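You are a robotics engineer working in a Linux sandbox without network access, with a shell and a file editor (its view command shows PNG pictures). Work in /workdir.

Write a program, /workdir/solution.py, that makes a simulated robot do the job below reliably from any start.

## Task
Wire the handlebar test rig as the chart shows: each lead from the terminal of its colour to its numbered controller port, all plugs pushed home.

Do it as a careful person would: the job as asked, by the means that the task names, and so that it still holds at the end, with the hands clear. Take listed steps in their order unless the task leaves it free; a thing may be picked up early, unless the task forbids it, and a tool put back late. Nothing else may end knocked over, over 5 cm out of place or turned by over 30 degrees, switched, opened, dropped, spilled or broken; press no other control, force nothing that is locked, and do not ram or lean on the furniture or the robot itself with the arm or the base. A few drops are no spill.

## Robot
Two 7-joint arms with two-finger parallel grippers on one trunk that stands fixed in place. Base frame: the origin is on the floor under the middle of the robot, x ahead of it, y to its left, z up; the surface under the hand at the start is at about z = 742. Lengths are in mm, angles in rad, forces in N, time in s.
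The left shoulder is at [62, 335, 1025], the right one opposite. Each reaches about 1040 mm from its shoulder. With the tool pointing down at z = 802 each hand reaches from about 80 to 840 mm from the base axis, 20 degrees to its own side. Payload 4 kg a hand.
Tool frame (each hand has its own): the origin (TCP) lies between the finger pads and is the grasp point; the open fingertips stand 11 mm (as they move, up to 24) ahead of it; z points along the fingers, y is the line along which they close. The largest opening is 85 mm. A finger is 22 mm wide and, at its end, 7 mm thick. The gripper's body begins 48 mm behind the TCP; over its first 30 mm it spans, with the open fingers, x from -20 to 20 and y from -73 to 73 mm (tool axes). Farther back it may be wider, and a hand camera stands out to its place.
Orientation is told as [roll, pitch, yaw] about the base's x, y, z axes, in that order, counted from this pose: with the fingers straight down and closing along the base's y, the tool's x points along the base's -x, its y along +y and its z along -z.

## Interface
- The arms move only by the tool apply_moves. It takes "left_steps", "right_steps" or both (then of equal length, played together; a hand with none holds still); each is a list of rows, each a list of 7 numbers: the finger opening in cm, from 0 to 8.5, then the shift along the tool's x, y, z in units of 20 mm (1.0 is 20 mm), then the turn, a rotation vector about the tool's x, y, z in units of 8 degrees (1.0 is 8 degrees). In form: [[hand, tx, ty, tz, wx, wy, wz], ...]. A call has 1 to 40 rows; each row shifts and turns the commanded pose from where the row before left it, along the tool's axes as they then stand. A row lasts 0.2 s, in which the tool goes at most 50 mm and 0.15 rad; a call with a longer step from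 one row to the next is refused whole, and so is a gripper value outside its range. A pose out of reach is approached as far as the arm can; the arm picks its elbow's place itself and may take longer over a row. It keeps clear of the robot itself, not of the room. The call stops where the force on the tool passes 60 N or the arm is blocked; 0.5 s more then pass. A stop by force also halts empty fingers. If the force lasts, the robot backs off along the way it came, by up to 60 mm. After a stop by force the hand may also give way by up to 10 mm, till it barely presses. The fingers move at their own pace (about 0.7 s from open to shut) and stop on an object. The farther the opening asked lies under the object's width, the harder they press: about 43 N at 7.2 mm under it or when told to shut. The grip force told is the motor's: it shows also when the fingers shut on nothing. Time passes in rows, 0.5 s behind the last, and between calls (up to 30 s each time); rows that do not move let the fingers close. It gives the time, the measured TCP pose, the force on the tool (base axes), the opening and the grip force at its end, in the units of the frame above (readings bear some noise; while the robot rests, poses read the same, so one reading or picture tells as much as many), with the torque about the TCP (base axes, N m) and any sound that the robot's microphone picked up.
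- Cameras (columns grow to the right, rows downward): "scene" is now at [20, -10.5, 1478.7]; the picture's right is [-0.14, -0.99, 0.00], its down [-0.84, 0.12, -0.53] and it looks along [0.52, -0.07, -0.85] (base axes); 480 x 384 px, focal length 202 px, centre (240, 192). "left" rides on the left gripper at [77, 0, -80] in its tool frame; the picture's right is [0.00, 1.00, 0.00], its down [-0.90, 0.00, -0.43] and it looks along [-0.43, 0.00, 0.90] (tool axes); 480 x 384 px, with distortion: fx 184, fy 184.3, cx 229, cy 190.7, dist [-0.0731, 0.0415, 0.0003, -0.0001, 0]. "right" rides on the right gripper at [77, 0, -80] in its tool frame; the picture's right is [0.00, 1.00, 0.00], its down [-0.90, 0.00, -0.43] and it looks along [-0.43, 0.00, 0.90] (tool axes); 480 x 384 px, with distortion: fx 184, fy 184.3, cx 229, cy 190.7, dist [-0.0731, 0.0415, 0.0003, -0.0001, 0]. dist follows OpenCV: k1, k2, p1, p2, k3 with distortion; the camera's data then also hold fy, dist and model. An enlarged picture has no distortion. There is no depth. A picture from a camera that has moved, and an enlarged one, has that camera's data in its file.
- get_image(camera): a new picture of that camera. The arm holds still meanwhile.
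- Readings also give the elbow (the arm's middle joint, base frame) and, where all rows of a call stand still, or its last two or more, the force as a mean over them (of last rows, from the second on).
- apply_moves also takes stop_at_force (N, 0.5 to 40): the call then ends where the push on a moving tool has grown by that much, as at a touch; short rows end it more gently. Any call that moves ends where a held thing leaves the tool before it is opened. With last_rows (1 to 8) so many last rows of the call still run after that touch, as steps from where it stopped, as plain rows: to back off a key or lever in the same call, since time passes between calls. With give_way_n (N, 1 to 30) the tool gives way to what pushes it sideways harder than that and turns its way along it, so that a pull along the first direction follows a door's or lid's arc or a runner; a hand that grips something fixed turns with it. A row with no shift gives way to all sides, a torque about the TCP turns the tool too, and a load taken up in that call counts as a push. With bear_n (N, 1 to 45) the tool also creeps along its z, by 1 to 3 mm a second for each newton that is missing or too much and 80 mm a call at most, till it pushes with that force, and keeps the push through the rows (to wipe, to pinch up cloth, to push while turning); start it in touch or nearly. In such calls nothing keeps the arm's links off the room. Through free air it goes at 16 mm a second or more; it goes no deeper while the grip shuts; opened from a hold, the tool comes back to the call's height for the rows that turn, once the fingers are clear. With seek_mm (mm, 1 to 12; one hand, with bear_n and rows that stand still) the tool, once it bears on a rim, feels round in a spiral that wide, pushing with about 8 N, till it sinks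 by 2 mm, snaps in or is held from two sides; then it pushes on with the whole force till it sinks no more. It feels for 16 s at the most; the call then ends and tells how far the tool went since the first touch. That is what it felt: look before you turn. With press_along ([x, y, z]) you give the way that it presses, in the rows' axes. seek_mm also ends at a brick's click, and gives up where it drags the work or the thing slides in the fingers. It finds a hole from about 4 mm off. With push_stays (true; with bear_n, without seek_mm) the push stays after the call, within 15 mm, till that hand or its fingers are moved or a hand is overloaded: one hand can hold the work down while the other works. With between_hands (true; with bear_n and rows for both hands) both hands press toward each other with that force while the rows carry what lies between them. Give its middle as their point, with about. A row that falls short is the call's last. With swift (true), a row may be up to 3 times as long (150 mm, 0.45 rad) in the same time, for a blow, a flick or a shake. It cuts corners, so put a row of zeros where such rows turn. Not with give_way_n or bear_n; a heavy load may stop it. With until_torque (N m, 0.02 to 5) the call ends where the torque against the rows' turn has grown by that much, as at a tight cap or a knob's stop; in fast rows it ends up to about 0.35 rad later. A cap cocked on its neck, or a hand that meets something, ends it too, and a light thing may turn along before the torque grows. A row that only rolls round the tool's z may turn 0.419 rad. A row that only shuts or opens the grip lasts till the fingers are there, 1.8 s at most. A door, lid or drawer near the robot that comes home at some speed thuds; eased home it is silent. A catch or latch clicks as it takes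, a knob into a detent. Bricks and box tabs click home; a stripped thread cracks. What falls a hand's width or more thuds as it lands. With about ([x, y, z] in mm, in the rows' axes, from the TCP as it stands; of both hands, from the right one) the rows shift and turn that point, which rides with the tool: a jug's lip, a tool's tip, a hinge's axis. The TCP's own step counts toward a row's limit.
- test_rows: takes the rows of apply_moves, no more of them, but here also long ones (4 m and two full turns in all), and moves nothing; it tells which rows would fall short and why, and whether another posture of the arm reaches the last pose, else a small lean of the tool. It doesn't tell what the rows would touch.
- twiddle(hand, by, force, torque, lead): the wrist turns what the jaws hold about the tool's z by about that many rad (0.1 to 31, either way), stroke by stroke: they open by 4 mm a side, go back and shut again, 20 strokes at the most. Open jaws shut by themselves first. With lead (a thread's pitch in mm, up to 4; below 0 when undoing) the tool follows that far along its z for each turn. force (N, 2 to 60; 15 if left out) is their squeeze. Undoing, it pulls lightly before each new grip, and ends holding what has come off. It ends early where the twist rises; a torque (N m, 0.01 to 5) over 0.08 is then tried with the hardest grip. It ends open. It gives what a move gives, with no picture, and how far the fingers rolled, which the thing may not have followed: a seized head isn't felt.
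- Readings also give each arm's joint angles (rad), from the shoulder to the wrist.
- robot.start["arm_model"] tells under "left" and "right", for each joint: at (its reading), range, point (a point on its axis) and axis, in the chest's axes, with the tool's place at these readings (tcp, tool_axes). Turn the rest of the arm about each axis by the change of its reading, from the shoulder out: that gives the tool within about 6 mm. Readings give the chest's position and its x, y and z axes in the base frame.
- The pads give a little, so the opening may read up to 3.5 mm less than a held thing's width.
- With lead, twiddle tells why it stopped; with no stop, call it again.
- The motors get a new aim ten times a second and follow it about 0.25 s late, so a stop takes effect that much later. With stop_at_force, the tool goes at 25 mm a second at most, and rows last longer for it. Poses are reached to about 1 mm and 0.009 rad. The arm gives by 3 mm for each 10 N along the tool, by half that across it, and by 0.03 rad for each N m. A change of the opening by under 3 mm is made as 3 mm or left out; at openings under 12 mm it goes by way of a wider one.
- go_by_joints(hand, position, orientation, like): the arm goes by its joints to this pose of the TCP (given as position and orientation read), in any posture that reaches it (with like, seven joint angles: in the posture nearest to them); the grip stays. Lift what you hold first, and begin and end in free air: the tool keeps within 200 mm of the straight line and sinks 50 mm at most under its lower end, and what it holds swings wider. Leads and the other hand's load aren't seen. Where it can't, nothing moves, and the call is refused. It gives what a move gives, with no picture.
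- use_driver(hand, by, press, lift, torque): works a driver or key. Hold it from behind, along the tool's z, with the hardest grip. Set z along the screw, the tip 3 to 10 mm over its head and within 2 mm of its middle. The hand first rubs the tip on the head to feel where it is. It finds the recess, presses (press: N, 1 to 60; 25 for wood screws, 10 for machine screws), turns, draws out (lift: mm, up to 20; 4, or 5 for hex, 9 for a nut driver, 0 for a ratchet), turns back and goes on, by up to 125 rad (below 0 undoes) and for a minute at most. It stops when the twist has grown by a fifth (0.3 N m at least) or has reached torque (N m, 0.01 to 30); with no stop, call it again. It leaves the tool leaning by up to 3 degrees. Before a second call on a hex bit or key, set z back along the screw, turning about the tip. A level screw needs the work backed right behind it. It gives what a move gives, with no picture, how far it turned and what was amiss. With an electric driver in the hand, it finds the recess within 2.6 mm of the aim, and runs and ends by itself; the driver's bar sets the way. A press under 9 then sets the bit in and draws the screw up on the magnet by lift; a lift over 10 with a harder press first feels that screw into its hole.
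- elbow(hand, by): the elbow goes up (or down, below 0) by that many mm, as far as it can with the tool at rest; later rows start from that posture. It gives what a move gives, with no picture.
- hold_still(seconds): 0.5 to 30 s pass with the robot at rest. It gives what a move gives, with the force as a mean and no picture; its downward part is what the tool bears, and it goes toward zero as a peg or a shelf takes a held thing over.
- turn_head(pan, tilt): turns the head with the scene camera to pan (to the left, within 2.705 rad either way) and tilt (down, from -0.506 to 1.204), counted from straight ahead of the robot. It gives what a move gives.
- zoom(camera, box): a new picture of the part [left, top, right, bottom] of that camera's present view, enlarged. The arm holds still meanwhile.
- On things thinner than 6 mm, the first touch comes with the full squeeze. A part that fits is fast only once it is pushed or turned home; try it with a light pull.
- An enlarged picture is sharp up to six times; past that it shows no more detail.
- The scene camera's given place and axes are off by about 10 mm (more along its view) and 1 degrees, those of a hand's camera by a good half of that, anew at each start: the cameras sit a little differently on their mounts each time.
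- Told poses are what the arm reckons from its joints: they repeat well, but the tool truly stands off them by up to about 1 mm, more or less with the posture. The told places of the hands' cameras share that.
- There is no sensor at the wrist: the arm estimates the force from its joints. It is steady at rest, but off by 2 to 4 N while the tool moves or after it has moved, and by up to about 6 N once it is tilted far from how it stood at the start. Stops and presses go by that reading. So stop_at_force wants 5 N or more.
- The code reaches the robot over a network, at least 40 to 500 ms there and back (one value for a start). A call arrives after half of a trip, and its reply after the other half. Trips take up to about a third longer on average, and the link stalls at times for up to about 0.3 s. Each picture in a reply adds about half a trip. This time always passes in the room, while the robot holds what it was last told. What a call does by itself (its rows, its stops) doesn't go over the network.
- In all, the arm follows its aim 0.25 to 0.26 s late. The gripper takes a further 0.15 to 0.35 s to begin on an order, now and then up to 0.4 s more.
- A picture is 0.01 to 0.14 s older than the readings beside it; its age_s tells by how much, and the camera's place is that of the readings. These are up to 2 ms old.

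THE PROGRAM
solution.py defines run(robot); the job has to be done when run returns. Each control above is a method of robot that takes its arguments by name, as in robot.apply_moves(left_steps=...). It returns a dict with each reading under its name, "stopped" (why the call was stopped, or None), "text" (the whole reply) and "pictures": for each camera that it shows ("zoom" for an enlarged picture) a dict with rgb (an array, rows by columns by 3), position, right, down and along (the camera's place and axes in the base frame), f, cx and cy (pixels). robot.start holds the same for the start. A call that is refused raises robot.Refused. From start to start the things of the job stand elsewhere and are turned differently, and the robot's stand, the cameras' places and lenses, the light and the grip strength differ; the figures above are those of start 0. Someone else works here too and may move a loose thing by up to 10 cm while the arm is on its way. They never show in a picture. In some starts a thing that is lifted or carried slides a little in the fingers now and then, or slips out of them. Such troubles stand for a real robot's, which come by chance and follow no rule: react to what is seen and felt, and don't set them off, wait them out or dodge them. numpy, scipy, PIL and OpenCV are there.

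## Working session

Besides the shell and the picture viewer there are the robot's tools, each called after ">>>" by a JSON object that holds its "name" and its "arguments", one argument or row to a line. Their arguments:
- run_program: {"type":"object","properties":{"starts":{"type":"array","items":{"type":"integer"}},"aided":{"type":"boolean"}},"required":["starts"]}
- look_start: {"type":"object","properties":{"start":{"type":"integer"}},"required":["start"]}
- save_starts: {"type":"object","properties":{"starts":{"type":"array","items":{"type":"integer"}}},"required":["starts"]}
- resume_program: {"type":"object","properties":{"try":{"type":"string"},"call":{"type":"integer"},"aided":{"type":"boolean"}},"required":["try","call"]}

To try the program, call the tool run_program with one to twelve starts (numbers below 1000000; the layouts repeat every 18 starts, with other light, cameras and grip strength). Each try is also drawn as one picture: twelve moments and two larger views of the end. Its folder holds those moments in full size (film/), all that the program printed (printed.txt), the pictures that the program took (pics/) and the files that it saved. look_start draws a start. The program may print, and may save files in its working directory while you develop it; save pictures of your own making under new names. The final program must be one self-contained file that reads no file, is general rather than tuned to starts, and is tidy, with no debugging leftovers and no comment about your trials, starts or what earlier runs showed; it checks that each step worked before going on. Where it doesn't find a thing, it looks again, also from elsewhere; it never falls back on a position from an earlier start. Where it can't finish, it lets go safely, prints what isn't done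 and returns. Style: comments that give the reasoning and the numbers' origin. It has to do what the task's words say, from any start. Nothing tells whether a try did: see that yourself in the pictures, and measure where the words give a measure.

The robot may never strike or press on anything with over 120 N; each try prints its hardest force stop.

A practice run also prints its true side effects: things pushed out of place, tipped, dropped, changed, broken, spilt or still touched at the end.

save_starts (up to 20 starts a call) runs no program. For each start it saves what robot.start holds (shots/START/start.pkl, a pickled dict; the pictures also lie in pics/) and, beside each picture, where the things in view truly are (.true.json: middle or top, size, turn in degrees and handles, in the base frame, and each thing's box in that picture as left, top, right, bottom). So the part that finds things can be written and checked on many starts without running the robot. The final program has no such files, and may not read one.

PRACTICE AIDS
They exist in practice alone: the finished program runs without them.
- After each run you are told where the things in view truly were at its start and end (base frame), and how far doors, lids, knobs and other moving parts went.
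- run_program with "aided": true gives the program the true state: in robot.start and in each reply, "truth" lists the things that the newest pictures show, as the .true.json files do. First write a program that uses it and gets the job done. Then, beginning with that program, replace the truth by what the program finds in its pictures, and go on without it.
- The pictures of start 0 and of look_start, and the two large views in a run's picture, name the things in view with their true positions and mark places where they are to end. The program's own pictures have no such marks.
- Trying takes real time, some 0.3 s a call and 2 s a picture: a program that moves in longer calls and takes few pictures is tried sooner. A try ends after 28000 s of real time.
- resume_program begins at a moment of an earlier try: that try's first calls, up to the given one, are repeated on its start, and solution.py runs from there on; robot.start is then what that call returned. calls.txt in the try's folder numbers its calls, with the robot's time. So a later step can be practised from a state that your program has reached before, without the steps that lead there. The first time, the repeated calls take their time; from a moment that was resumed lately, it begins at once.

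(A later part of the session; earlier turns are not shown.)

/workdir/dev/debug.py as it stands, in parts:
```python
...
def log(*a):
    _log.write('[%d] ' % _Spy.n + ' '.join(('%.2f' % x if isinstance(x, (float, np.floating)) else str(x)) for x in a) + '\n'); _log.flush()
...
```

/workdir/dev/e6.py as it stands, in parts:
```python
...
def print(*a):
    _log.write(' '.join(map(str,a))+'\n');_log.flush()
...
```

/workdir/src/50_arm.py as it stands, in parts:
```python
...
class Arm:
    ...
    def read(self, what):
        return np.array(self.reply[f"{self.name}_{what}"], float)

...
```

>>> {"name": "run_program", "arguments": {
  "starts": [41,140,142,143,149,152,153,154,155,156,157,158],
  "aided": true
}}

```text
start 41: the program ran to its end; ended at 818 s after 408 calls; force stops 0; side effects: none; picture: runs/033_start41/film.png
truly, at the start (base frame, mm): white rig lead middle [419.0, -36.0, 745.0]; white lead plug middle [546.0, 2.0, 748.0], turned -86.0 degrees; white lead plug middle [548.0, -69.0, 748.0], turned -90.0 degrees; red rig lead middle [461.0, -303.0, 746.0]; red lead plug middle [588.0, -280.0, 748.0], turned -99.0 degrees; red lead plug middle [588.0, -353.0, 748.0], turned -95.0 degrees; green rig lead middle [436.0, 295.0, 745.0]; green lead plug middle [570.0, 290.0, 748.0], turned -108.0 degrees; green lead plug middle [547.0, 222.0, 748.0], turned -108.0 degrees; blue rig lead middle [464.0, 62.0, 746.0]; blue lead plug middle [548.0, 167.0, 748.0], turned -55.0 degrees; blue lead plug middle [588.0, 108.0, 748.0], turned -56.0 degrees; yellow rig lead middle [454.0, -242.0, 745.0]; yellow lead plug middle [536.0, -137.0, 748.0], turned -53.0 degrees; yellow lead plug middle [578.0, -195.0, 748.0], turned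 -55.0 degrees
truly, at the end (base frame, mm): white rig lead middle [540.0, 121.0, 773.0]; white lead plug middle [622.0, 279.0, 785.0], turned -90.0 degrees; white lead plug middle [622.0, -60.0, 784.0], turned -93.0 degrees; red rig lead middle [502.0, 93.0, 763.0]; red lead plug middle [623.0, 189.0, 784.0], turned -90.0 degrees; red lead plug middle [622.0, 7.0, 785.0], turned -90.0 degrees; green rig lead middle [503.0, 4.0, 763.0]; green lead plug middle [623.0, 99.0, 784.0], turned -90.0 degrees; green lead plug middle [623.0, -95.0, 784.0], turned -90.0 degrees; blue rig lead middle [505.0, -115.0, 767.0]; blue lead plug middle [622.0, -27.0, 784.0], turned -91.0 degrees; blue lead plug middle [623.0, -221.0, 784.0], turned -91.0 degrees; yellow rig lead middle [506.0, -220.0, 758.0]; yellow lead plug middle [623.0, -129.0, 784.0], turned -90.0 degrees; yellow lead plug middle [623.0, -311.0, 784.0], turned -90.0 degrees; folded blue t-shirt middle [407.0, 514.0, 769.0], turned -89.0 degrees
Setback with the green lead: the hand was stopped on its way.
The white lead runs from its terminal to port 3; both plugs are home.
The red lead runs from its terminal to port 1; both plugs are home.
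The green lead runs from its terminal to port 4; both plugs are home.
The blue lead runs from its terminal to port 2; both plugs are home.
The yellow lead runs from its terminal to port 5; both plugs are home.

start 140: the program ran to its end; ended at 784 s after 360 calls; force stops 0; side effects: none; picture: runs/033_start140/film.png
truly, at the start (base frame, mm): white rig lead middle [516.0, -32.0, 745.0]; white lead plug middle [647.0, -4.0, 748.0], turned -94.0 degrees; white lead plug middle [642.0, -76.0, 748.0], turned -94.0 degrees; red rig lead middle [434.0, -273.0, 745.0]; red lead plug middle [567.0, -283.0, 748.0], turned -110.0 degrees; red lead plug middle [543.0, -351.0, 748.0], turned -110.0 degrees; green rig lead middle [442.0, 145.0, 745.0]; green lead plug middle [550.0, 224.0, 748.0], turned -69.0 degrees; green lead plug middle [575.0, 156.0, 748.0], turned -70.0 degrees; blue rig lead middle [410.0, 11.0, 745.0]; blue lead plug middle [543.0, 16.0, 748.0], turned -103.0 degrees; blue lead plug middle [527.0, -54.0, 748.0], turned -104.0 degrees; yellow rig lead middle [441.0, -142.0, 745.0]; yellow lead plug middle [574.0, -131.0, 748.0], turned -101.0 degrees; yellow lead plug middle [561.0, -202.0, 748.0], turned -101.0 degrees; folded blue t-shirt middle [456.0, 464.0, 769.0], turned -89.0 degrees
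truly, at the end (base frame, mm): white rig lead middle [583.0, 60.0, 766.0]; white lead plug middle [673.0, 229.0, 784.0], turned -89.0 degrees; white lead plug middle [673.0, -110.0, 784.0], turned -91.0 degrees; red rig lead middle [556.0, 54.0, 772.0]; red lead plug middle [673.0, -43.0, 784.0], turned -90.0 degrees; green rig lead middle [554.0, -46.0, 760.0]; green lead plug middle [673.0, 49.0, 784.0], turned -90.0 degrees; green lead plug middle [673.0, -145.0, 784.0], turned -90.0 degrees; blue rig lead middle [553.0, -173.0, 764.0]; blue lead plug middle [673.0, -77.0, 784.0], turned -90.0 degrees; blue lead plug middle [673.0, -271.0, 784.0], turned -90.0 degrees; yellow rig lead middle [552.0, -274.0, 762.0]; yellow lead plug middle [673.0, -179.0, 784.0], turned -90.0 degrees; yellow lead plug middle [673.0, -361.0, 784.0], turned -90.0 degrees; folded blue t-shirt middle [456.0, 464.0, 769.0], turned -89.0 degrees; folded blue t-shirt middle [473.0, 469.0, 749.0], turned -91.0 degrees
The white lead runs from its terminal to port 3; both plugs are home.
The red lead runs from its terminal to port 1; both plugs are home.
The green lead runs from its terminal to port 4; both plugs are home.
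The blue lead runs from its terminal to port 2; both plugs are home.
The yellow lead runs from its terminal to port 5; both plugs are home.

start 142: the program ran to its end; ended at 723 s after 359 calls; force stops 0; side effects: none; picture: runs/033_start142/film.png
truly, at the start (base frame, mm): white rig lead middle [442.0, 33.0, 745.0]; white lead plug middle [575.0, 41.0, 748.0], turned -102.0 degrees; white lead plug middle [560.0, -30.0, 748.0], turned -102.0 degrees; red rig lead middle [444.0, -198.0, 745.0]; red lead plug middle [578.0, -200.0, 748.0], turned -107.0 degrees; red lead plug middle [557.0, -269.0, 748.0], turned -107.0 degrees; green rig lead middle [427.0, 260.0, 745.0]; green lead plug middle [543.0, 322.0, 748.0], turned -77.0 degrees; green lead plug middle [562.0, 253.0, 748.0], turned -85.0 degrees; blue rig lead middle [381.0, 193.0, 746.0]; blue lead plug middle [508.0, 167.0, 748.0], turned -115.0 degrees; blue lead plug middle [480.0, 97.0, 748.0], turned -121.0 degrees; yellow rig lead middle [408.0, -101.0, 745.0]; yellow lead plug middle [536.0, -63.0, 748.0], turned -89.0 degrees; yellow lead plug middle [537.0, -135.0, 748.0], turned -89.0 degrees
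truly, at the end (base frame, mm): white rig lead middle [534.0, 159.0, 762.0]; white lead plug middle [623.0, 329.0, 784.0], turned -90.0 degrees; white lead plug middle [623.0, -11.0, 784.0], turned -91.0 degrees; red rig lead middle [506.0, 154.0, 772.0]; red lead plug middle [623.0, 57.0, 784.0], turned -90.0 degrees; green rig lead middle [504.0, 54.0, 765.0]; green lead plug middle [623.0, -45.0, 784.0], turned -90.0 degrees; green lead plug middle [623.0, 149.0, 784.0], turned 90.0 degrees; blue rig lead middle [503.0, -78.0, 762.0]; blue lead plug middle [623.0, 23.0, 784.0], turned -90.0 degrees; blue lead plug middle [623.0, -171.0, 784.0], turned -90.0 degrees; yellow rig lead middle [502.0, -172.0, 762.0]; yellow lead plug middle [623.0, -79.0, 784.0], turned -89.0 degrees; yellow lead plug middle [623.0, -261.0, 784.0], turned -90.0 degrees; red knurled nut middle [532.0, -579.0, 859.0], turned -90.0 degrees; brass axle sleeve middle [532.0, -579.0, 844.0], turned -90.0 degrees
The white lead runs from its terminal to port 3; both plugs are home.
The red lead runs from its terminal to port 1; both plugs are home.
The green lead runs from its terminal to port 4; both plugs are home.
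The blue lead runs from its terminal to port 2; both plugs are home.
The yellow lead runs from its terminal to port 5; both plugs are home.

start 143: the program ran to its end; ended at 697 s after 357 calls; force stops 0; side effects: none; picture: runs/033_start143/film.png
truly, at the start (base frame, mm): white rig lead middle [437.0, 101.0, 745.0]; white lead plug middle [570.0, 92.0, 748.0], turned -109.0 degrees; white lead plug middle [546.0, 24.0, 748.0], turned -109.0 degrees; red rig lead middle [403.0, -261.0, 745.0]; red lead plug middle [534.0, -237.0, 748.0], turned -95.0 degrees; red lead plug middle [528.0, -308.0, 748.0], turned -95.0 degrees; green rig lead middle [388.0, 216.0, 745.0]; green lead plug middle [469.0, 321.0, 748.0], turned -54.0 degrees; green lead plug middle [515.0, 263.0, 748.0], turned -55.0 degrees; blue rig lead middle [364.0, 163.0, 746.0]; blue lead plug middle [493.0, 200.0, 748.0], turned -88.0 degrees; blue lead plug middle [492.0, 130.0, 748.0], turned -90.0 degrees; yellow rig lead middle [389.0, -28.0, 745.0]; yellow lead plug middle [521.0, -41.0, 748.0], turned -112.0 degrees; yellow lead plug middle [495.0, -108.0, 748.0], turned -112.0 degrees; scrap tray middle [552.0, -419.0, 756.0], turned -90.0 degrees
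truly, at the end (base frame, mm): white rig lead middle [534.0, 161.0, 762.0]; white lead plug middle [623.0, 329.0, 784.0], turned -89.0 degrees; white lead plug middle [623.0, -10.0, 784.0], turned -92.0 degrees; red rig lead middle [502.0, 145.0, 762.0]; red lead plug middle [623.0, 57.0, 784.0], turned -90.0 degrees; green rig lead middle [508.0, 54.0, 760.0]; green lead plug middle [623.0, -45.0, 784.0], turned -90.0 degrees; green lead plug middle [623.0, 149.0, 784.0], turned 90.0 degrees; blue rig lead middle [514.0, -45.0, 762.0]; blue lead plug middle [622.0, 24.0, 785.0], turned -91.0 degrees; blue lead plug middle [623.0, -171.0, 784.0], turned -91.0 degrees; yellow rig lead middle [502.0, -173.0, 761.0]; yellow lead plug middle [623.0, -79.0, 784.0], turned -90.0 degrees; yellow lead plug middle [623.0, -261.0, 784.0], turned -90.0 degrees; red knurled nut middle [532.0, -579.0, 859.0], turned -90.0 degrees; brass axle sleeve middle [532.0, -579.0, 844.0], turned -90.0 degrees
The white lead runs from its terminal to port 3; both plugs are home.
The red lead runs from its terminal to port 1; both plugs are home.
The green lead runs from its terminal to port 4; both plugs are home.
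The blue lead runs from its terminal to port 2; both plugs are home.
The yellow lead runs from its terminal to port 5; both plugs are home.

start 149: the program ran to its end; ended at 1010 s after 451 calls; force stops 0; side effects: none; picture: runs/033_start149/film.png
truly, at the start (base frame, mm): white rig lead middle [419.0, -36.0, 745.0]; white lead plug middle [546.0, 3.0, 748.0], turned -86.0 degrees; white lead plug middle [548.0, -69.0, 748.0], turned -90.0 degrees; red rig lead middle [461.0, -302.0, 746.0]; red lead plug middle [588.0, -280.0, 748.0], turned -99.0 degrees; red lead plug middle [588.0, -353.0, 748.0], turned -95.0 degrees; green rig lead middle [436.0, 296.0, 745.0]; green lead plug middle [570.0, 290.0, 748.0], turned -108.0 degrees; green lead plug middle [547.0, 222.0, 748.0], turned -108.0 degrees; blue rig lead middle [464.0, 62.0, 746.0]; blue lead plug middle [548.0, 167.0, 748.0], turned -55.0 degrees; blue lead plug middle [588.0, 108.0, 748.0], turned -56.0 degrees; yellow rig lead middle [454.0, -242.0, 745.0]; yellow lead plug middle [536.0, -136.0, 748.0], turned -53.0 degrees; yellow lead plug middle [578.0, -195.0, 748.0], turned -55.0 degrees; scrap tray middle [552.0, -469.0, 756.0], turned -90.0 degrees
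truly, at the end (base frame, mm): white rig lead middle [538.0, 120.0, 771.0]; white lead plug middle [622.0, 279.0, 784.0], turned -89.0 degrees; white lead plug middle [622.0, -60.0, 784.0], turned -92.0 degrees; red rig lead middle [502.0, 93.0, 762.0]; red lead plug middle [623.0, 189.0, 784.0], turned -90.0 degrees; red lead plug middle [623.0, 7.0, 784.0], turned -90.0 degrees; green rig lead middle [503.0, 0.0, 766.0]; green lead plug middle [623.0, 99.0, 784.0], turned -90.0 degrees; green lead plug middle [623.0, -95.0, 784.0], turned -90.0 degrees; blue rig lead middle [506.0, -115.0, 767.0]; blue lead plug middle [623.0, -27.0, 784.0], turned -90.0 degrees; blue lead plug middle [623.0, -221.0, 784.0], turned -91.0 degrees; yellow rig lead middle [506.0, -220.0, 758.0]; yellow lead plug middle [623.0, -129.0, 784.0], turned -90.0 degrees; yellow lead plug middle [623.0, -311.0, 784.0], turned -90.0 degrees; folded blue t-shirt middle [406.0, 514.0, 769.0], turned -89.0 degrees
Setback with the green lead: the hand was stopped on its way.
Setback with the green lead: the fingers came down on something.
Setback with the green lead: the hand was stopped on its way.
The white lead runs from its terminal to port 3; both plugs are home.
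The red lead runs from its terminal to port 1; both plugs are home.
The green lead runs from its terminal to port 4; both plugs are home.
The blue lead runs from its terminal to port 2; both plugs are home.
The yellow lead runs from its terminal to port 5; both plugs are home.

start 152: the program ran to its end; ended at 760 s after 401 calls; force stops 0; side effects: none; picture: runs/033_start152/film.png
truly, at the start (base frame, mm): white rig lead middle [454.0, -6.0, 745.0]; white lead plug middle [587.0, -5.0, 748.0], turned -105.0 degrees; white lead plug middle [568.0, -75.0, 748.0], turned -105.0 degrees; red rig lead middle [456.0, -299.0, 745.0]; red lead plug middle [572.0, -234.0, 748.0], turned -76.0 degrees; red lead plug middle [589.0, -304.0, 748.0], turned -76.0 degrees; green rig lead middle [337.0, 153.0, 744.0]; green lead plug middle [426.0, 252.0, 748.0], turned -58.0 degrees; green lead plug middle [465.0, 191.0, 748.0], turned -58.0 degrees; blue rig lead middle [460.0, 160.0, 745.0]; blue lead plug middle [587.0, 181.0, 748.0], turned -94.0 degrees; blue lead plug middle [582.0, 109.0, 748.0], turned -94.0 degrees; yellow rig lead middle [450.0, -154.0, 745.0]; yellow lead plug middle [578.0, -117.0, 748.0], turned -89.0 degrees; yellow lead plug middle [578.0, -189.0, 748.0], turned -89.0 degrees; scrap tray middle [552.0, -469.0, 756.0], turned -90.0 degrees
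truly, at the end (base frame, mm): white rig lead middle [534.0, 109.0, 762.0]; white lead plug middle [622.0, 279.0, 784.0], turned -89.0 degrees; white lead plug middle [623.0, -61.0, 784.0], turned -91.0 degrees; red rig lead middle [506.0, 104.0, 772.0]; red lead plug middle [623.0, 7.0, 784.0], turned -90.0 degrees; red lead plug middle [623.0, 189.0, 784.0], turned 90.0 degrees; green rig lead middle [503.0, 0.0, 763.0]; green lead plug middle [623.0, -95.0, 784.0], turned -90.0 degrees; blue rig lead middle [503.0, -116.0, 762.0]; blue lead plug middle [623.0, -27.0, 784.0], turned -90.0 degrees; blue lead plug middle [623.0, -221.0, 784.0], turned -91.0 degrees; yellow rig lead middle [502.0, -220.0, 762.0]; yellow lead plug middle [623.0, -129.0, 784.0], turned -89.0 degrees; yellow lead plug middle [623.0, -311.0, 784.0], turned -90.0 degrees; folded blue t-shirt middle [406.0, 514.0, 769.0], turned -89.0 degrees; red knurled nut middle [532.0, -629.0, 859.0], turned -90.0 degrees
Setback with the green lead: the plug sticks half way.
Setback with the green lead: the plug sticks half way.
The white lead runs from its terminal to port 3; both plugs are home.
The red lead runs from its terminal to port 1; both plugs are home.
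The green lead runs from its terminal to port 4; both plugs are home.
The blue lead runs from its terminal to port 2; both plugs are home.
The yellow lead runs from its terminal to port 5; both plugs are home.

start 153: the program ran to its end; ended at 804 s after 374 calls; force stops 0; side effects: none; picture: runs/033_start153/film.png
truly, at the start (base frame, mm): white rig lead middle [421.0, -60.0, 745.0]; white lead plug middle [536.0, 8.0, 748.0], turned -75.0 degrees; white lead plug middle [554.0, -62.0, 748.0], turned -75.0 degrees; red rig lead middle [437.0, -340.0, 745.0]; red lead plug middle [530.0, -244.0, 748.0], turned -60.0 degrees; red lead plug middle [566.0, -306.0, 748.0], turned -60.0 degrees; green rig lead middle [447.0, 255.0, 745.0]; green lead plug middle [579.0, 275.0, 748.0], turned -97.0 degrees; green lead plug middle [570.0, 204.0, 748.0], turned -97.0 degrees; blue rig lead middle [418.0, 130.0, 745.0]; blue lead plug middle [545.0, 172.0, 748.0], turned -88.0 degrees; blue lead plug middle [548.0, 100.0, 748.0], turned -88.0 degrees; yellow rig lead middle [447.0, -205.0, 745.0]; yellow lead plug middle [551.0, -122.0, 748.0], turned -67.0 degrees; yellow lead plug middle [579.0, -188.0, 748.0], turned -67.0 degrees; folded blue t-shirt middle [407.0, 514.0, 769.0], turned -89.0 degrees
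truly, at the end (base frame, mm): white rig lead middle [533.0, 109.0, 764.0]; white lead plug middle [622.0, 278.0, 784.0], turned -88.0 degrees; white lead plug middle [623.0, -61.0, 784.0], turned -91.0 degrees; red rig lead middle [506.0, 104.0, 772.0]; red lead plug middle [623.0, 7.0, 784.0], turned -90.0 degrees; green rig lead middle [507.0, -1.0, 771.0]; green lead plug middle [623.0, -95.0, 784.0], turned 90.0 degrees; green lead plug middle [623.0, 99.0, 784.0], turned -90.0 degrees; blue rig lead middle [503.0, -128.0, 762.0]; blue lead plug middle [623.0, -27.0, 784.0], turned -89.0 degrees; blue lead plug middle [623.0, -221.0, 784.0], turned -90.0 degrees; yellow rig lead middle [502.0, -221.0, 762.0]; yellow lead plug middle [623.0, -129.0, 784.0], turned -89.0 degrees; yellow lead plug middle [623.0, -311.0, 784.0], turned -90.0 degrees; folded blue t-shirt middle [407.0, 514.0, 769.0], turned -89.0 degrees; red knurled nut middle [532.0, -629.0, 859.0], turned -90.0 degrees
Setback with the green lead: the fingers came down on something.
The white lead runs from its terminal to port 3; both plugs are home.
The red lead runs from its terminal to port 1; both plugs are home.
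The green lead runs from its terminal to port 4; both plugs are home.
The blue lead runs from its terminal to port 2; both plugs are home.
The yellow lead runs from its terminal to port 5; both plugs are home.

start 154: the program ran to its end; ended at 653 s after 339 calls; force stops 0; side effects: none; picture: runs/033_start154/film.png
truly, at the start (base frame, mm): white rig lead middle [442.0, -17.0, 746.0]; white lead plug middle [573.0, 20.0, 748.0], turned -85.0 degrees; white lead plug middle [568.0, -50.0, 748.0], turned -90.0 degrees; red rig lead middle [411.0, -324.0, 745.0]; red lead plug middle [523.0, -252.0, 748.0], turned -73.0 degrees; red lead plug middle [545.0, -321.0, 748.0], turned -73.0 degrees; green rig lead middle [395.0, 315.0, 744.0]; green lead plug middle [524.0, 282.0, 748.0], turned -120.0 degrees; green lead plug middle [488.0, 220.0, 748.0], turned -120.0 degrees; blue rig lead middle [420.0, 46.0, 745.0]; blue lead plug middle [531.0, 126.0, 748.0], turned -68.0 degrees; blue lead plug middle [549.0, 59.0, 748.0], turned -72.0 degrees; yellow rig lead middle [405.0, -203.0, 745.0]; yellow lead plug middle [519.0, -134.0, 748.0], turned -74.0 degrees; yellow lead plug middle [539.0, -203.0, 748.0], turned -74.0 degrees; scrap tray middle [552.0, -469.0, 756.0], turned -90.0 degrees
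truly, at the end (base frame, mm): white rig lead middle [534.0, 110.0, 763.0]; white lead plug middle [623.0, 279.0, 784.0], turned -89.0 degrees; white lead plug middle [623.0, -60.0, 784.0], turned -91.0 degrees; red rig lead middle [506.0, 104.0, 771.0]; red lead plug middle [623.0, 7.0, 784.0], turned -90.0 degrees; green rig lead middle [503.0, 0.0, 762.0]; green lead plug middle [623.0, -95.0, 784.0], turned -90.0 degrees; blue rig lead middle [505.0, -118.0, 769.0]; blue lead plug middle [623.0, -221.0, 784.0], turned -90.0 degrees; blue lead plug middle [623.0, -27.0, 784.0], turned 90.0 degrees; yellow rig lead middle [502.0, -224.0, 762.0]; yellow lead plug middle [623.0, -129.0, 784.0], turned -90.0 degrees; yellow lead plug middle [623.0, -311.0, 784.0], turned -90.0 degrees; folded blue t-shirt middle [406.0, 514.0, 769.0], turned -89.0 degrees; red knurled nut middle [532.0, -629.0, 859.0], turned -90.0 degrees; brass axle sleeve middle [532.0, -629.0, 844.0], turned -90.0 degrees
The white lead runs from its terminal to port 3; both plugs are home.
The red lead runs from its terminal to port 1; both plugs are home.
The green lead runs from its terminal to port 4; both plugs are home.
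The blue lead runs from its terminal to port 2; both plugs are home.
The yellow lead runs from its terminal to port 5; both plugs are home.

start 155: the program ran to its end; ended at 1038 s after 528 calls; force stops 0; side effects: none; picture: runs/033_start155/film.png
truly, at the start (base frame, mm): white rig lead middle [413.0, 30.0, 745.0]; white lead plug middle [540.0, -11.0, 748.0], turned -124.0 degrees; white lead plug middle [500.0, -71.0, 748.0], turned -124.0 degrees; red rig lead middle [404.0, -310.0, 745.0]; red lead plug middle [531.0, -270.0, 748.0], turned -88.0 degrees; red lead plug middle [533.0, -342.0, 748.0], turned -88.0 degrees; green rig lead middle [409.0, 155.0, 745.0]; green lead plug middle [539.0, 183.0, 748.0], turned -93.0 degrees; green lead plug middle [535.0, 111.0, 748.0], turned -93.0 degrees; blue rig lead middle [333.0, 63.0, 743.0]; blue lead plug middle [465.0, 71.0, 748.0], turned -102.0 degrees; blue lead plug middle [453.0, 6.0, 748.0], turned -98.0 degrees; yellow rig lead middle [399.0, -186.0, 745.0]; yellow lead plug middle [522.0, -133.0, 748.0], turned -82.0 degrees; yellow lead plug middle [531.0, -205.0, 748.0], turned -82.0 degrees; scrap tray middle [552.0, -469.0, 756.0], turned -90.0 degrees
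truly, at the end (base frame, mm): white rig lead middle [533.0, 109.0, 770.0]; white lead plug middle [623.0, 279.0, 784.0], turned -89.0 degrees; white lead plug middle [623.0, -61.0, 784.0], turned -90.0 degrees; red rig lead middle [502.0, 98.0, 761.0]; red lead plug middle [623.0, 7.0, 784.0], turned -90.0 degrees; green rig lead middle [504.0, 12.0, 760.0]; green lead plug middle [623.0, 99.0, 784.0], turned -90.0 degrees; green lead plug middle [623.0, -94.0, 784.0], turned -91.0 degrees; blue rig lead middle [503.0, -129.0, 763.0]; blue lead plug middle [623.0, -27.0, 784.0], turned -90.0 degrees; blue lead plug middle [623.0, -221.0, 784.0], turned -90.0 degrees; yellow rig lead middle [502.0, -220.0, 762.0]; yellow lead plug middle [623.0, -129.0, 784.0], turned -90.0 degrees; yellow lead plug middle [623.0, -311.0, 784.0], turned -90.0 degrees; folded blue t-shirt middle [406.0, 514.0, 769.0], turned -89.0 degrees; red knurled nut middle [532.0, -629.0, 859.0], turned -90.0 degrees
Setback with the yellow lead: the plug is not cleanly in the fingers.
Setback with the white lead: the plug is not where it seemed to be.
Setback with the white lead: the plug is not where it seemed to be.
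Setback with the white lead: the fingers came down on something.
Setback with the white lead: the fingers came down on something.
Setback with the white lead: the fingers came down on something.
Setback with the white lead: the fingers came down on something.
The white lead runs from its terminal to port 3; both plugs are home.
The red lead runs from its terminal to port 1; both plugs are home.
The green lead runs from its terminal to port 4; both plugs are home.
The blue lead runs from its terminal to port 2; both plugs are home.
The yellow lead runs from its terminal to port 5; both plugs are home.

start 156: the program ran to its end; ended at 816 s after 341 calls; force stops 0; side effects: none; picture: runs/033_start156/film.png
truly, at the start (base frame, mm): white rig lead middle [461.0, -122.0, 745.0]; white lead plug middle [592.0, -98.0, 748.0], turned -95.0 degrees; white lead plug middle [586.0, -169.0, 748.0], turned -95.0 degrees; red rig lead middle [466.0, -409.0, 745.0]; red lead plug middle [595.0, -376.0, 748.0], turned -91.0 degrees; red lead plug middle [593.0, -448.0, 748.0], turned -91.0 degrees; green rig lead middle [409.0, 124.0, 744.0]; green lead plug middle [522.0, 196.0, 748.0], turned -71.0 degrees; green lead plug middle [539.0, 134.0, 748.0], turned -76.0 degrees; blue rig lead middle [450.0, 56.0, 746.0]; blue lead plug middle [584.0, 72.0, 748.0], turned -98.0 degrees; blue lead plug middle [569.0, -1.0, 748.0], turned -103.0 degrees; yellow rig lead middle [454.0, -254.0, 745.0]; yellow lead plug middle [584.0, -223.0, 748.0], turned -92.0 degrees; yellow lead plug middle [581.0, -295.0, 748.0], turned -92.0 degrees; scrap tray middle [602.0, -569.0, 756.0], turned -90.0 degrees
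truly, at the end (base frame, mm): white rig lead middle [584.0, 9.0, 762.0]; white lead plug middle [673.0, 179.0, 784.0], turned -88.0 degrees; white lead plug middle [673.0, -160.0, 784.0], turned -91.0 degrees; red rig lead middle [552.0, -6.0, 763.0]; red lead plug middle [673.0, -93.0, 784.0], turned -90.0 degrees; green rig lead middle [553.0, -100.0, 763.0]; green lead plug middle [673.0, -1.0, 784.0], turned -90.0 degrees; green lead plug middle [673.0, -195.0, 784.0], turned -90.0 degrees; blue rig lead middle [553.0, -227.0, 763.0]; blue lead plug middle [673.0, -127.0, 784.0], turned -90.0 degrees; blue lead plug middle [673.0, -321.0, 784.0], turned -91.0 degrees; yellow rig lead middle [552.0, -322.0, 762.0]; yellow lead plug middle [673.0, -229.0, 784.0], turned -89.0 degrees; yellow lead plug middle [673.0, -411.0, 784.0], turned -90.0 degrees; folded blue t-shirt middle [456.0, 414.0, 769.0], turned -89.0 degrees; folded blue t-shirt middle [474.0, 419.0, 749.0], turned -91.0 degrees
The white lead runs from its terminal to port 3; both plugs are home.
The red lead runs from its terminal to port 1; both plugs are home.
The green lead runs from its terminal to port 4; both plugs are home.
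The blue lead runs from its terminal to port 2; both plugs are home.
The yellow lead runs from its terminal to port 5; both plugs are home.

start 157: the program ran to its end; ended at 774 s after 368 calls; force stops 0; side effects: none; picture: runs/033_start157/film.png
truly, at the start (base frame, mm): white rig lead middle [434.0, -14.0, 745.0]; white lead plug middle [567.0, 1.0, 748.0], turned -99.0 degrees; white lead plug middle [555.0, -70.0, 748.0], turned -99.0 degrees; red rig lead middle [437.0, -315.0, 745.0]; red lead plug middle [569.0, -302.0, 748.0], turned -100.0 degrees; red lead plug middle [557.0, -373.0, 748.0], turned -100.0 degrees; green rig lead middle [422.0, 299.0, 745.0]; green lead plug middle [555.0, 295.0, 748.0], turned -107.0 degrees; green lead plug middle [534.0, 226.0, 748.0], turned -107.0 degrees; blue rig lead middle [377.0, 125.0, 745.0]; blue lead plug middle [509.0, 143.0, 748.0], turned -98.0 degrees; blue lead plug middle [499.0, 71.0, 748.0], turned -98.0 degrees; yellow rig lead middle [461.0, -146.0, 745.0]; yellow lead plug middle [591.0, -117.0, 748.0], turned -93.0 degrees; yellow lead plug middle [587.0, -189.0, 748.0], turned -93.0 degrees; scrap tray middle [552.0, -469.0, 756.0], turned -90.0 degrees
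truly, at the end (base frame, mm): white rig lead middle [534.0, 110.0, 762.0]; white lead plug middle [623.0, 279.0, 784.0], turned -89.0 degrees; white lead plug middle [623.0, -60.0, 784.0], turned -91.0 degrees; red rig lead middle [503.0, 92.0, 761.0]; red lead plug middle [623.0, 7.0, 784.0], turned -90.0 degrees; green rig lead middle [535.0, 20.0, 779.0]; green lead plug middle [623.0, -95.0, 784.0], turned 90.0 degrees; blue rig lead middle [503.0, -127.0, 763.0]; blue lead plug middle [623.0, -27.0, 784.0], turned -90.0 degrees; blue lead plug middle [623.0, -221.0, 784.0], turned -90.0 degrees; yellow rig lead middle [502.0, -215.0, 761.0]; yellow lead plug middle [623.0, -129.0, 784.0], turned -90.0 degrees; yellow lead plug middle [623.0, -311.0, 784.0], turned -90.0 degrees; folded blue t-shirt middle [406.0, 514.0, 769.0], turned -89.0 degrees; red knurled nut middle [532.0, -629.0, 859.0], turned -90.0 degrees; brass axle sleeve middle [532.0, -629.0, 844.0], turned -90.0 degrees
The white lead runs from its terminal to port 3; both plugs are home.
The red lead runs from its terminal to port 1; both plugs are home.
The green lead runs from its terminal to port 4; both plugs are home.
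The blue lead runs from its terminal to port 2; both plugs are home.
The yellow lead runs from its terminal to port 5; both plugs are home.

start 158: the program ran to its end; ended at 1032 s after 468 calls; force stops 0; side effects: none; picture: runs/033_start158/film.png
truly, at the start (base frame, mm): white rig lead middle [516.0, -32.0, 745.0]; white lead plug middle [647.0, -4.0, 748.0], turned -94.0 degrees; white lead plug middle [642.0, -76.0, 748.0], turned -94.0 degrees; red rig lead middle [434.0, -273.0, 745.0]; red lead plug middle [567.0, -283.0, 748.0], turned -110.0 degrees; red lead plug middle [543.0, -351.0, 748.0], turned -110.0 degrees; green rig lead middle [442.0, 145.0, 745.0]; green lead plug middle [550.0, 224.0, 748.0], turned -69.0 degrees; green lead plug middle [575.0, 156.0, 748.0], turned -70.0 degrees; blue rig lead middle [410.0, 11.0, 745.0]; blue lead plug middle [543.0, 16.0, 748.0], turned -103.0 degrees; blue lead plug middle [527.0, -54.0, 748.0], turned -104.0 degrees; yellow rig lead middle [441.0, -142.0, 745.0]; yellow lead plug middle [574.0, -131.0, 748.0], turned -101.0 degrees; yellow lead plug middle [561.0, -202.0, 748.0], turned -101.0 degrees; folded blue t-shirt middle [456.0, 464.0, 769.0], turned -89.0 degrees
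truly, at the end (base frame, mm): white rig lead middle [588.0, 60.0, 771.0]; white lead plug middle [673.0, 229.0, 784.0], turned -89.0 degrees; white lead plug middle [673.0, -111.0, 784.0], turned 105.0 degrees; red rig lead middle [557.0, 59.0, 773.0]; red lead plug middle [673.0, -43.0, 784.0], turned -91.0 degrees; green rig lead middle [554.0, -45.0, 760.0]; green lead plug middle [673.0, 49.0, 784.0], turned -90.0 degrees; green lead plug middle [673.0, -144.0, 784.0], turned -91.0 degrees; blue rig lead middle [553.0, -174.0, 764.0]; blue lead plug middle [673.0, -77.0, 784.0], turned -89.0 degrees; blue lead plug middle [673.0, -271.0, 784.0], turned -91.0 degrees; yellow rig lead middle [552.0, -272.0, 762.0]; yellow lead plug middle [673.0, -179.0, 784.0], turned -89.0 degrees; yellow lead plug middle [673.0, -361.0, 784.0], turned -90.0 degrees; folded blue t-shirt middle [456.0, 465.0, 769.0], turned -89.0 degrees; folded blue t-shirt middle [473.0, 469.0, 749.0], turned -91.0 degrees
Setback with the green lead: the plug sticks half way.
Setback with the green lead: the plug sits badly in the fingers.
Setback with the white lead: the fingers did not close on the cord.
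Setback with the white lead: the plug is not where it seemed to be.
Setback with the white lead: the plug is not where it seemed to be.
Setback with the white lead: the plug is not where it seemed to be.
The white lead runs from its terminal to port 3; both plugs are home.
The red lead runs from its terminal to port 1; both plugs are home.
The green lead runs from its terminal to port 4; both plugs are home.
The blue lead runs from its terminal to port 2; both plugs are home.
The yellow lead runs from its terminal to port 5; both plugs are home.
```

```bash
cd /workdir && python3 dev/lg2.py runs/033_start{41,149,152,153,155,158} | sed -E 's/[0-9]+ SHORT [^;]*;//g' | cut -c1-700; for s in 152 158; do echo; grep -v "  seat" runs/033_start$s/log.txt | grep -B16 -A16 "sticks half" | cut -c1-130 | head -52; done
```

```text
# runs/033_start41
38 yellow yellow R 0 from[-57 -134] 34 ; 65 yellow 5 R 0 from[-100 -75] 35 ; 91 white white L 0 from[-90 63] 5 ; 117 white 3 R 0 from[-87 -9] -45 ; 143 blue blue R 0 ;  178 blue 2 L 0 from[-210 170] 78 ; 204 green green L 0 from[-88 281] -20 ; brush [12 -10] -0 ; !stop@221 [-55 279 138] [2 -4 -12] ; !! 222 green the hand was stopped on its way
234 tow green L 0 [-214 323] [-69 40 0] ; 247 green green L 0 from[-130 351] -8 ; 282 green 4 R 0 from[-226 -99] -86 ; brush [-0 3] -0 ; back out ; 315 red 1 R 0 from[-48 -291] -5 ;  350 red red L 0 from[-205 319] 96
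# runs/033_start149
39 yellow yellow R 0 from[-58 -134] 35 ; 65 yellow 5 R 0 from[-100 -75] 36 ; 91 white white L 0 from[-90 64] 5 ; 117 white 3 R 0 from[-87 -9] -44 ; 143 blue blue R 0 ;  178 blue 2 L 0 from[-213 171] 74 ; 205 green green L 0 from[-88 282] -20 ; brush [13 -7] 0 ; !stop@222 [-55 279 140] [2 -2 -8] ; !! 223 green the hand was stopped on its way
235 tow green L 0 [-213 320] [31 -115 0] ; 248 green green L 0 from[-79 289] 47 ; brush [2 -2] 0 ; high 12 ; !! 258 green the fingers came down on something
264 tow green L 0 [-186 158] [-40 -69 0] ; 277 green 4 R 0 ;  brush [4 0] 0 ; 320 search green [-118 256] 91 0 ; 320 tow green L 0 [-101 273] [-120 0 0] ; !stop@322 [-95 275 -6] [1 -1 4] ; !! 323 green the hand was stopped on its way
329 green green L 0 from[-100 272] 112 ; back out ; 356 red 1 R 0 from[-48 -291] -6 ; 389 red red L 0 from[-202 321] 93
# runs/033_start152
37 yellow yellow R 0 from[-58 -126] 1 ; 62 yellow 5 R 0 from[-58 -55] 8 ; 88 white white L 0 from[-49 55] -15 ; 114 white 3 R 0 from[-68 -14] -58 ; 139 blue blue R 0 from[-53 171] -2 ; 173 blue 2 L 0 from[-180 126] 79 ; 199 green 4 R 0 from[-170 252] 29 ; 225 green green L 0 from[-209 314] 84 ; seek 6 None No ; !! 254 green the plug sticks half way
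262 INSPECT green 3 ; seek 5 None No ; 288 INSPECT green 3 ; 306 red 1 R 0 from[-65 -172] 13 ; brush [0 0] -0 ; back out ; 346 red red L 0 from[-217 321] 86
# runs/033_start153
37 yellow yellow R 0 from[-56 -127] 25 ; 63 yellow 5 R 0 from[-85 -60] 24 ; 88 white white L 0 from[-99 68] 13 ; 113 white 3 R 0 from[-80 -0] -56 ; 139 blue blue R 0 from[-88 160] 2 ; 173 blue 2 L 0 from[-187 162] 80 ;  199 green green L 0 from[-66 264] -10 ; 233 green 4 L 20 from[-167 -112] -174 ; brush [4 18] 0 ; high 13 ; !! 243 green the fingers came down on something
250 green 4 R 0 from[-172 -86] -54 ; brush [-1 2] -0 ; back out ; 283 red 1 R 0 from[-106 -182] 32 ; 318 red red L 0 from[-220 318] 88
# runs/033_start155
38 yellow yellow R 0 from[-105 -144] 6 ; !! 46 yellow the plug is not cleanly in the fingers
52 yellow yellow R 0 from[-105 -143] 7 ; 77 yellow 5 R 0 from[-115 -73] 13 ; 102 green 4 R 0 from[-103 172] -3 ; 127 green green L 0 from[-95 241] 41 ; 155 white white L 0 from[-94 49] -35 ; 190 white 3 R 20 ;  !! 194 white the plug is not where it seemed to be
 204 search white [-156 30] 87 1 ; 204 white 3 R 0 ;  !! 208 white the plug is not where it seemed to be
 219 search white [-160 27] 88 0 ; 219 tow white L 0 [-176 173] [-56 56 0] ; 233 white 3 R 0 from[-185 39] -109 ; brush [8 6] 1 ; high 11 ; !! 243 white the fingers came down on something
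249 white 3 R 0 from[-214 38] -121 ; brush [-14 -12] 1 ; high 14 ; !! 259 white the fingers came down on something
269 search blue [-157 6] 104 2 ; 269 blue blue R 0 from[-167 14] -33 ; brush [4 11] 1 ; back out ; 310 blue 2 L 0 from[-126 155] 73 ; brush [-1 6] -0 ; 341 red 1 R 0 from[-102 -281] 2 ; 368 STOP stopped in row 2 (right hand): it sank and bears again, or is held fro ; seek 8 snap st ;  375 red red L 0 from[-227 333] 89 ; 400 tow white L 0 [-222 240] [31 115 0] ; 414 white 3 R 0 from[-162 165] -102 ; brush [7 -7] 1 ; high 18 ; !! 424 white the fingers came down on something
430 white 3 R 0 from[-172 172] -106 ; brush [2 -22] 1 ; high 13 ; !! 440 white the fingers came down on something
446 tow white L 0 [-172 236] [-115 -31 0] ; 460 white 3 L 0 from[-258 147] -98 ; 483 SHORT approached as far as the arm can: row 3 (row 3: joint 4 at its end (1
# runs/033_start158
 37 yellow yellow R 0 from[-125 -90] -10 ; 62 yellow 5 R 0 from[-110 -19] 37 ; 88 green 4 R 0 ;  113 green green L 0 from[-135 334] 75 ; seek 6 None No ; !! 142 green the plug sticks half way
150 INSPECT green 4 ; !! 154 green the plug sits badly in the fingers
166 green green L 0 from[-107 175] 27 ; 194 white white L 0 from[-39 107] -2 ; 231 search white [-176 14] 94 0 ; 231 tow white R 0 [-142 25] [69 40 0] ; !! 236 white the fingers did not close on the cord
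242 white 3 R 0 ; !! 246 white the plug is not where it seemed to be
252 white 3 R 0 ; !! 256 white the plug is not where it seemed to be
262 white 3 R 0 ; !! 266 white the plug is not where it seemed to be
272 blue blue R 0 from[-127 75] -10 ; brush [13 -8] -0 ; back out ; 312 blue 2 R 0 from[-202 113] 54 ; brush [-2 1] -0 ; 343 red 1 R 0 from[-118 -172] -20 ; 376 red red L 0 from[-223 384] 89 ; back out ; 403 white 3 R 0 from[-217 53] -67 ; brush [-8 -3] -0 ; back out

[232]   grip 0.74 12.0
[233]   hold [1.27 0.   0.48] -0.66 miss 0.59 foreign 0.00 own 1.00
[238]   hold [-0.25  0.   -0.45] -3.94 miss 0.38 foreign 0.00 own 1.00
[240]   push 5 2.24 4.60 None [-0.6  1.7] [0. 0.] [0. 0. 0.]
[241]   push 10 3.46 10.20 None [1.4 0.1] [-0.18  0.51] [-0.17 -0.42  0.22]
[242]   push 15 5.20 17.20 None [1.5 4.6] [0.25 0.54] [-0.17 -0.77  0.32]
[243]   push 20 5.82 22.30 None [1.4 3.8] [0.71 1.92] [-0.29 -1.3   0.13]
[244]   push 25 6.58 28.70 None [2.3 4.2] [1.14 3.06] [-0.51 -1.78  0.42]
[245]   push 30 6.65 33.30 None [1.7 5.6] [1.84 4.32] [-0.23 -2.37  0.48]
[246]   push 35 6.80 33.70 None [-0.5  3.2] [2.37 6.  ] [-0.51 -3.36  0.6 ]
[247]   push 40 6.87 35.40 None [-2.8  2.9] [2.23 6.96] [-0.91 -3.88  0.85]
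[248]   hold [ 0.24  0.   -2.96] -9.21 miss 0.51 foreign 0.00 own 0.98
[248]   in 6.53 -0.01 3.53
[250]   seek 6.59 None None
[251]   hold [-0.01  0.   -2.96] -9.58 miss 0.75 foreign 0.00 own 0.98
[251]   in 6.56 0.11 3.58
[254] TROUBLE green the plug sticks half way
[262] INSPECT green 3.50
[266]   hold [5.45 0.   0.27] -1.86 miss 1.19 foreign 0.00 own 0.98
[267]   push 8.76 5.87 15.30 None [2.9 6.5] [0. 0.] [0. 0. 0.]
[268]   push 13.76 5.90 21.80 None [2.9 6.7] [0.88 1.95] [ 0.   -0.15 -0.08]
[269]   push 18.76 5.94 28.69 None [3.1 6.6] [1.76 3.96] [-0.11 -0.82 -0.09]
[270]   push 23.76 6.00 33.20 None [1.2 6.4] [2.7  5.94] [-0.28 -1.65  0.12]
[271]   push 28.76 6.04 33.30 None [-0.8  3. ] [3.08 7.86] [-0.57 -2.61  0.4 ]
[272]   push 33.76 6.14 35.21 None [-3.4  1.1] [2.86 8.76] [-0.45 -3.44  0.37]
[273]   push 38.76 6.24 36.71 None [-4.3  2.1] [1.85 9.09] [-0.85 -3.99  0.72]
[274]   hold [5.18 0.   1.  ] -1.30 miss 0.60 foreign 0.00 own 0.98
[274]   in 6.47 -0.11 1.99
[276]   seek 5.73 None None
[277]   hold [5.16 0.   0.2 ] -1.82 miss 1.09 foreign 0.00 own 0.98
[277]   in 6.02 -0.27 2.73
[280] TROUBLE green the plug sticks half way
[288] INSPECT green 3.00
[292]   hold [ 2.59  0.   -1.22] 2.52 miss 1.14 foreign 0.00 own 1.00
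[293]   push 9.31 6.61 9.29 None [4.3 5.2] [0. 0.] [0. 0. 0.]
[294]   push 14.31 6.69 17.79 None [3.9 6.5] [1.29 1.56] [ 0.17 -0.23 -0.18]
[295]   push 19.31 6.72 25.10 None [3.  5.9] [2.47 3.51] [ 0.06 -0.52  0.08]
[296]   push 24.31 6.85 30.99 None [4.8 6.6] [3.39 5.28] [-0.11 -1.67  0.57]
[297]   push 29.31 6.80 34.30 None [1.3 5.6] [4.84 7.26] [-0.23 -1.79  0.43]
[298]   push 34.31 6.96 35.70 None [-0.3  3.9] [5.25 8.94] [-0.4  -2.71  0.75]
[299]   push 39.31 11.64 36.70 snap [-0.1  1. ] [ 5.18 10.11] [-0.35 -3.75  0.84]
[306] loose {'red': [(-47, -243, 12, 0.9), (-64, -173, 12, 0.75)]}
[306] === connect red 1 right 0.00
[306]   spot [-230.  350.  -36.]
[306]   out [array([-125.  , -172.44,  458.  ])]
[308] take right [ -65.6  -172.65] 13.02 1.00
[308]   brush [0. 0.] -0.04
[318]   grip 1.16 12.0

[120]   grip 2.01 11.9
[121]   hold [-1.31  0.    1.11] -0.62 miss 0.47 foreign 0.00 own 1.00
[126]   hold [-1.09  0.    0.71] -0.37 miss 0.16 foreign 0.00 own 1.00
[128]   push 5 2.12 5.40 None [ 0.9 -1. ] [0. 0.] [0. 0. 0.]
[129]   push 10 3.76 12.20 None [2.3 2.5] [ 0.27 -0.3 ] [-0.29 -0.43 -0.01]
[130]   push 15 4.60 17.79 None [3.4 3.1] [0.97 0.45] [-0.17 -0.75 -0.02]
[131]   push 20 5.87 24.99 None [4.  4.8] [2.   1.38] [-0.17 -0.95 -0.04]
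[132]   push 25 6.06 30.49 None [4.4 6.1] [3.21 2.82] [-0.17 -1.78  0.06]
[133]   push 30 6.17 31.60 None [1.3 2. ] [4.55 4.65] [-0.68 -2.09  0.35]
[134]   push 35 6.28 33.10 None [-0.8  2.5] [4.96 5.25] [-0.56 -2.93  0.73]
[135]   push 40 6.45 33.51 None [-3.   3.3] [4.73 6.  ] [-0.97 -3.99  0.73]
[136]   hold [-0.94  0.    0.15] -1.09 miss 0.42 foreign 0.00 own 1.00
[136]   in 6.32 0.25 -0.40
[138]   seek 6.22 None None
[139]   hold [-0.95  0.    0.28] -2.00 miss 0.26 foreign 0.00 own 1.00
[139]   in 6.10 0.54 -0.37
[142] TROUBLE green the plug sticks half way
[150] INSPECT green 4.50
[154]   hold [5.44 0.   1.07] -5.22 miss 1.63 foreign 0.00 own 0.97
[154] TROUBLE green the plug sits badly in the fingers
[166] loose {'white': [(-42, 34, -4, 1.0), (-38, 107, -1, 1.0)], 'red': [(-143, -240, -20, 0.86), (-118, -173, -20, 0.91)], 'green
[166] === connect green green left 0.00
[166]   out []
[168] take left [-107.42  175.74] 27.58 1.00
[173]   grip 2.11 11.9
[174]   hold [0.34 0.   0.25] 3.55 miss 0.38 foreign 0.00 own 1.00
[179]   hold [ 0.7   0.   -0.59] 3.88 miss 0.10 foreign 0.00 own 1.00
[181]   push 5 1.83 6.10 None [1.1 0.3] [0. 0.] [0. 0. 0.]
[182]   push 10 3.21 11.30 None [1.5 1.9] [0.33 0.09] [-0.23 -0.27 -0.31]
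[183]   push 15 4.44 17.80 None [2.6 3.1] [0.79 0.66] [-0.23 -0.31 -0.1 ]
[184]   push 20 5.30 25.09 None [3.3 5.1] [1.58 1.59] [-0.34 -0.87  0.11]
[185]   push 25 6.46 29.70 None [2.7 5. ] [2.58 3.12] [-0.57 -1.54 -0.03]
[186]   push 30 10.37 31.79 snap [3.2 4.1] [3.41 4.62] [-0.17 -2.04  0.2 ]
```

```bash
cd /workdir && python3 - <<'E'
import re,glob,collections,numpy as np
for pre in ('02[013]','033'):
  T=collections.defaultdict(list)
  for f in sorted(glob.glob('/workdir/runs/%s_*/log.txt'%pre)):
    L=open(f).read().split('\n'); P=[]; cur=None; row=[]
    for l in L+['']:
        if '=== connect' in l: cur=l.split()[3:]
        if '  push' in l: t=l.split(); P.append((float(t[2]),float(t[3]),float(t[4]),t[5]))
        elif P:
            k=next((i for i,p in enumerate(P) if 'snap' in p[3]),None)
            if cur: 
                F=max(p[2] for p in (P if k is None else P[:k+1])); T[cur[1]].append(F); row.append((cur[1],'%s%s%s:%d%s'%(cur[1][0],cur[2][0].upper(),'' if cur[3]=='0.00' else cur[3][:2],F,'!' if k is None else '')))
            P=[]; cur=None
    if pre=='033': print(f.split('/')[-2],' '.join(r[1] for r in sorted(row)))
  for k in sorted(T): print(k,len(T[k]),np.percentile(T[k],[0,25,50,75,100]).round())
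E
```

```text
1 30 [ 9. 12. 17. 20. 27.]
2 30 [10. 16. 17. 19. 25.]
3 30 [ 8. 16. 18. 19. 36.]
4 30 [ 8. 12. 18. 20. 38.]
5 30 [10. 15. 17. 19. 24.]
blue 30 [ 9. 12. 15. 20. 25.]
green 30 [13. 17. 20. 26. 31.]
red 31 [ 9. 12. 17. 20. 32.]
white 30 [10. 11. 17. 19. 28.]
yellow 30 [ 8. 14. 19. 20. 23.]
033_start140 1R:21 2R:17 3R:20 4R:12 5R:21 bR:11 gL:21 rL:16 wL:16 yR:19
033_start142 1R:18 2L:21 3R:11 4L:21 5R:19 bR:19 gL:12 rL:17 wL:13 yR:17
033_start143 1R:16 2L:16 3L:17 4L:24 5R:15 bR:17 gL:11 rL:15 wL:10 yR:10
033_start149 1R:14 2L:22 3R:18 4R:19 5R:17 bR:18 gL:19 rL:10 wL:13 yR:17
033_start152 1R:11 2L:14 3R:11 4R:17 5R:18 bR:22 gL:35! rL:17 wL:19 yR:13
033_start153 1R:21 2L:15 3R:18 4R:23 5R:10 bR:15 gL:17 rL:11 wL:9 yR:16
033_start154 1R:13 2L:17 3R:11 4R:17 5R:15 bR:17 gL:18 rL:20 wL:15 yR:25
033_start155 1R:15! 2L:14 3L:18 4R:14 5R:14 bR:25 gL:30 rL:10 wL:25 yR:12
033_start156 1R:17 2R:12 3R:11 4R:17 5R:9 bR:9 gL20:19 rL:16 wL:10 yR:18
033_start157 1R:19 2L:12 3R:15 4R:17 5R:23 bR:19 gL:14 rL:21 wL:16 yR:10
033_start158 1R:11 2R:16 3R:18 4R:9 5R:15 bR:15 gL:31 gL:33! rL:20 wL:11 yR:12
033_start41 1R:21 2L:15 3R:17 4R:23 5R:18 bR:17 gL:24 rL:10 wL:15 yR:19
1 12 [11. 14. 17. 20. 22.]
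2 12 [12. 15. 16. 18. 23.]
3 12 [11. 12. 18. 18. 20.]
4 12 [10. 16. 18. 22. 25.]
5 12 [10. 15. 17. 18. 24.]
blue 12 [ 9. 16. 18. 19. 25.]
green 13 [11. 17. 20. 31. 35.]
red 12 [10. 11. 16. 18. 22.]
white 12 [10. 11. 15. 16. 25.]
yellow 12 [10. 13. 17. 19. 25.]
```

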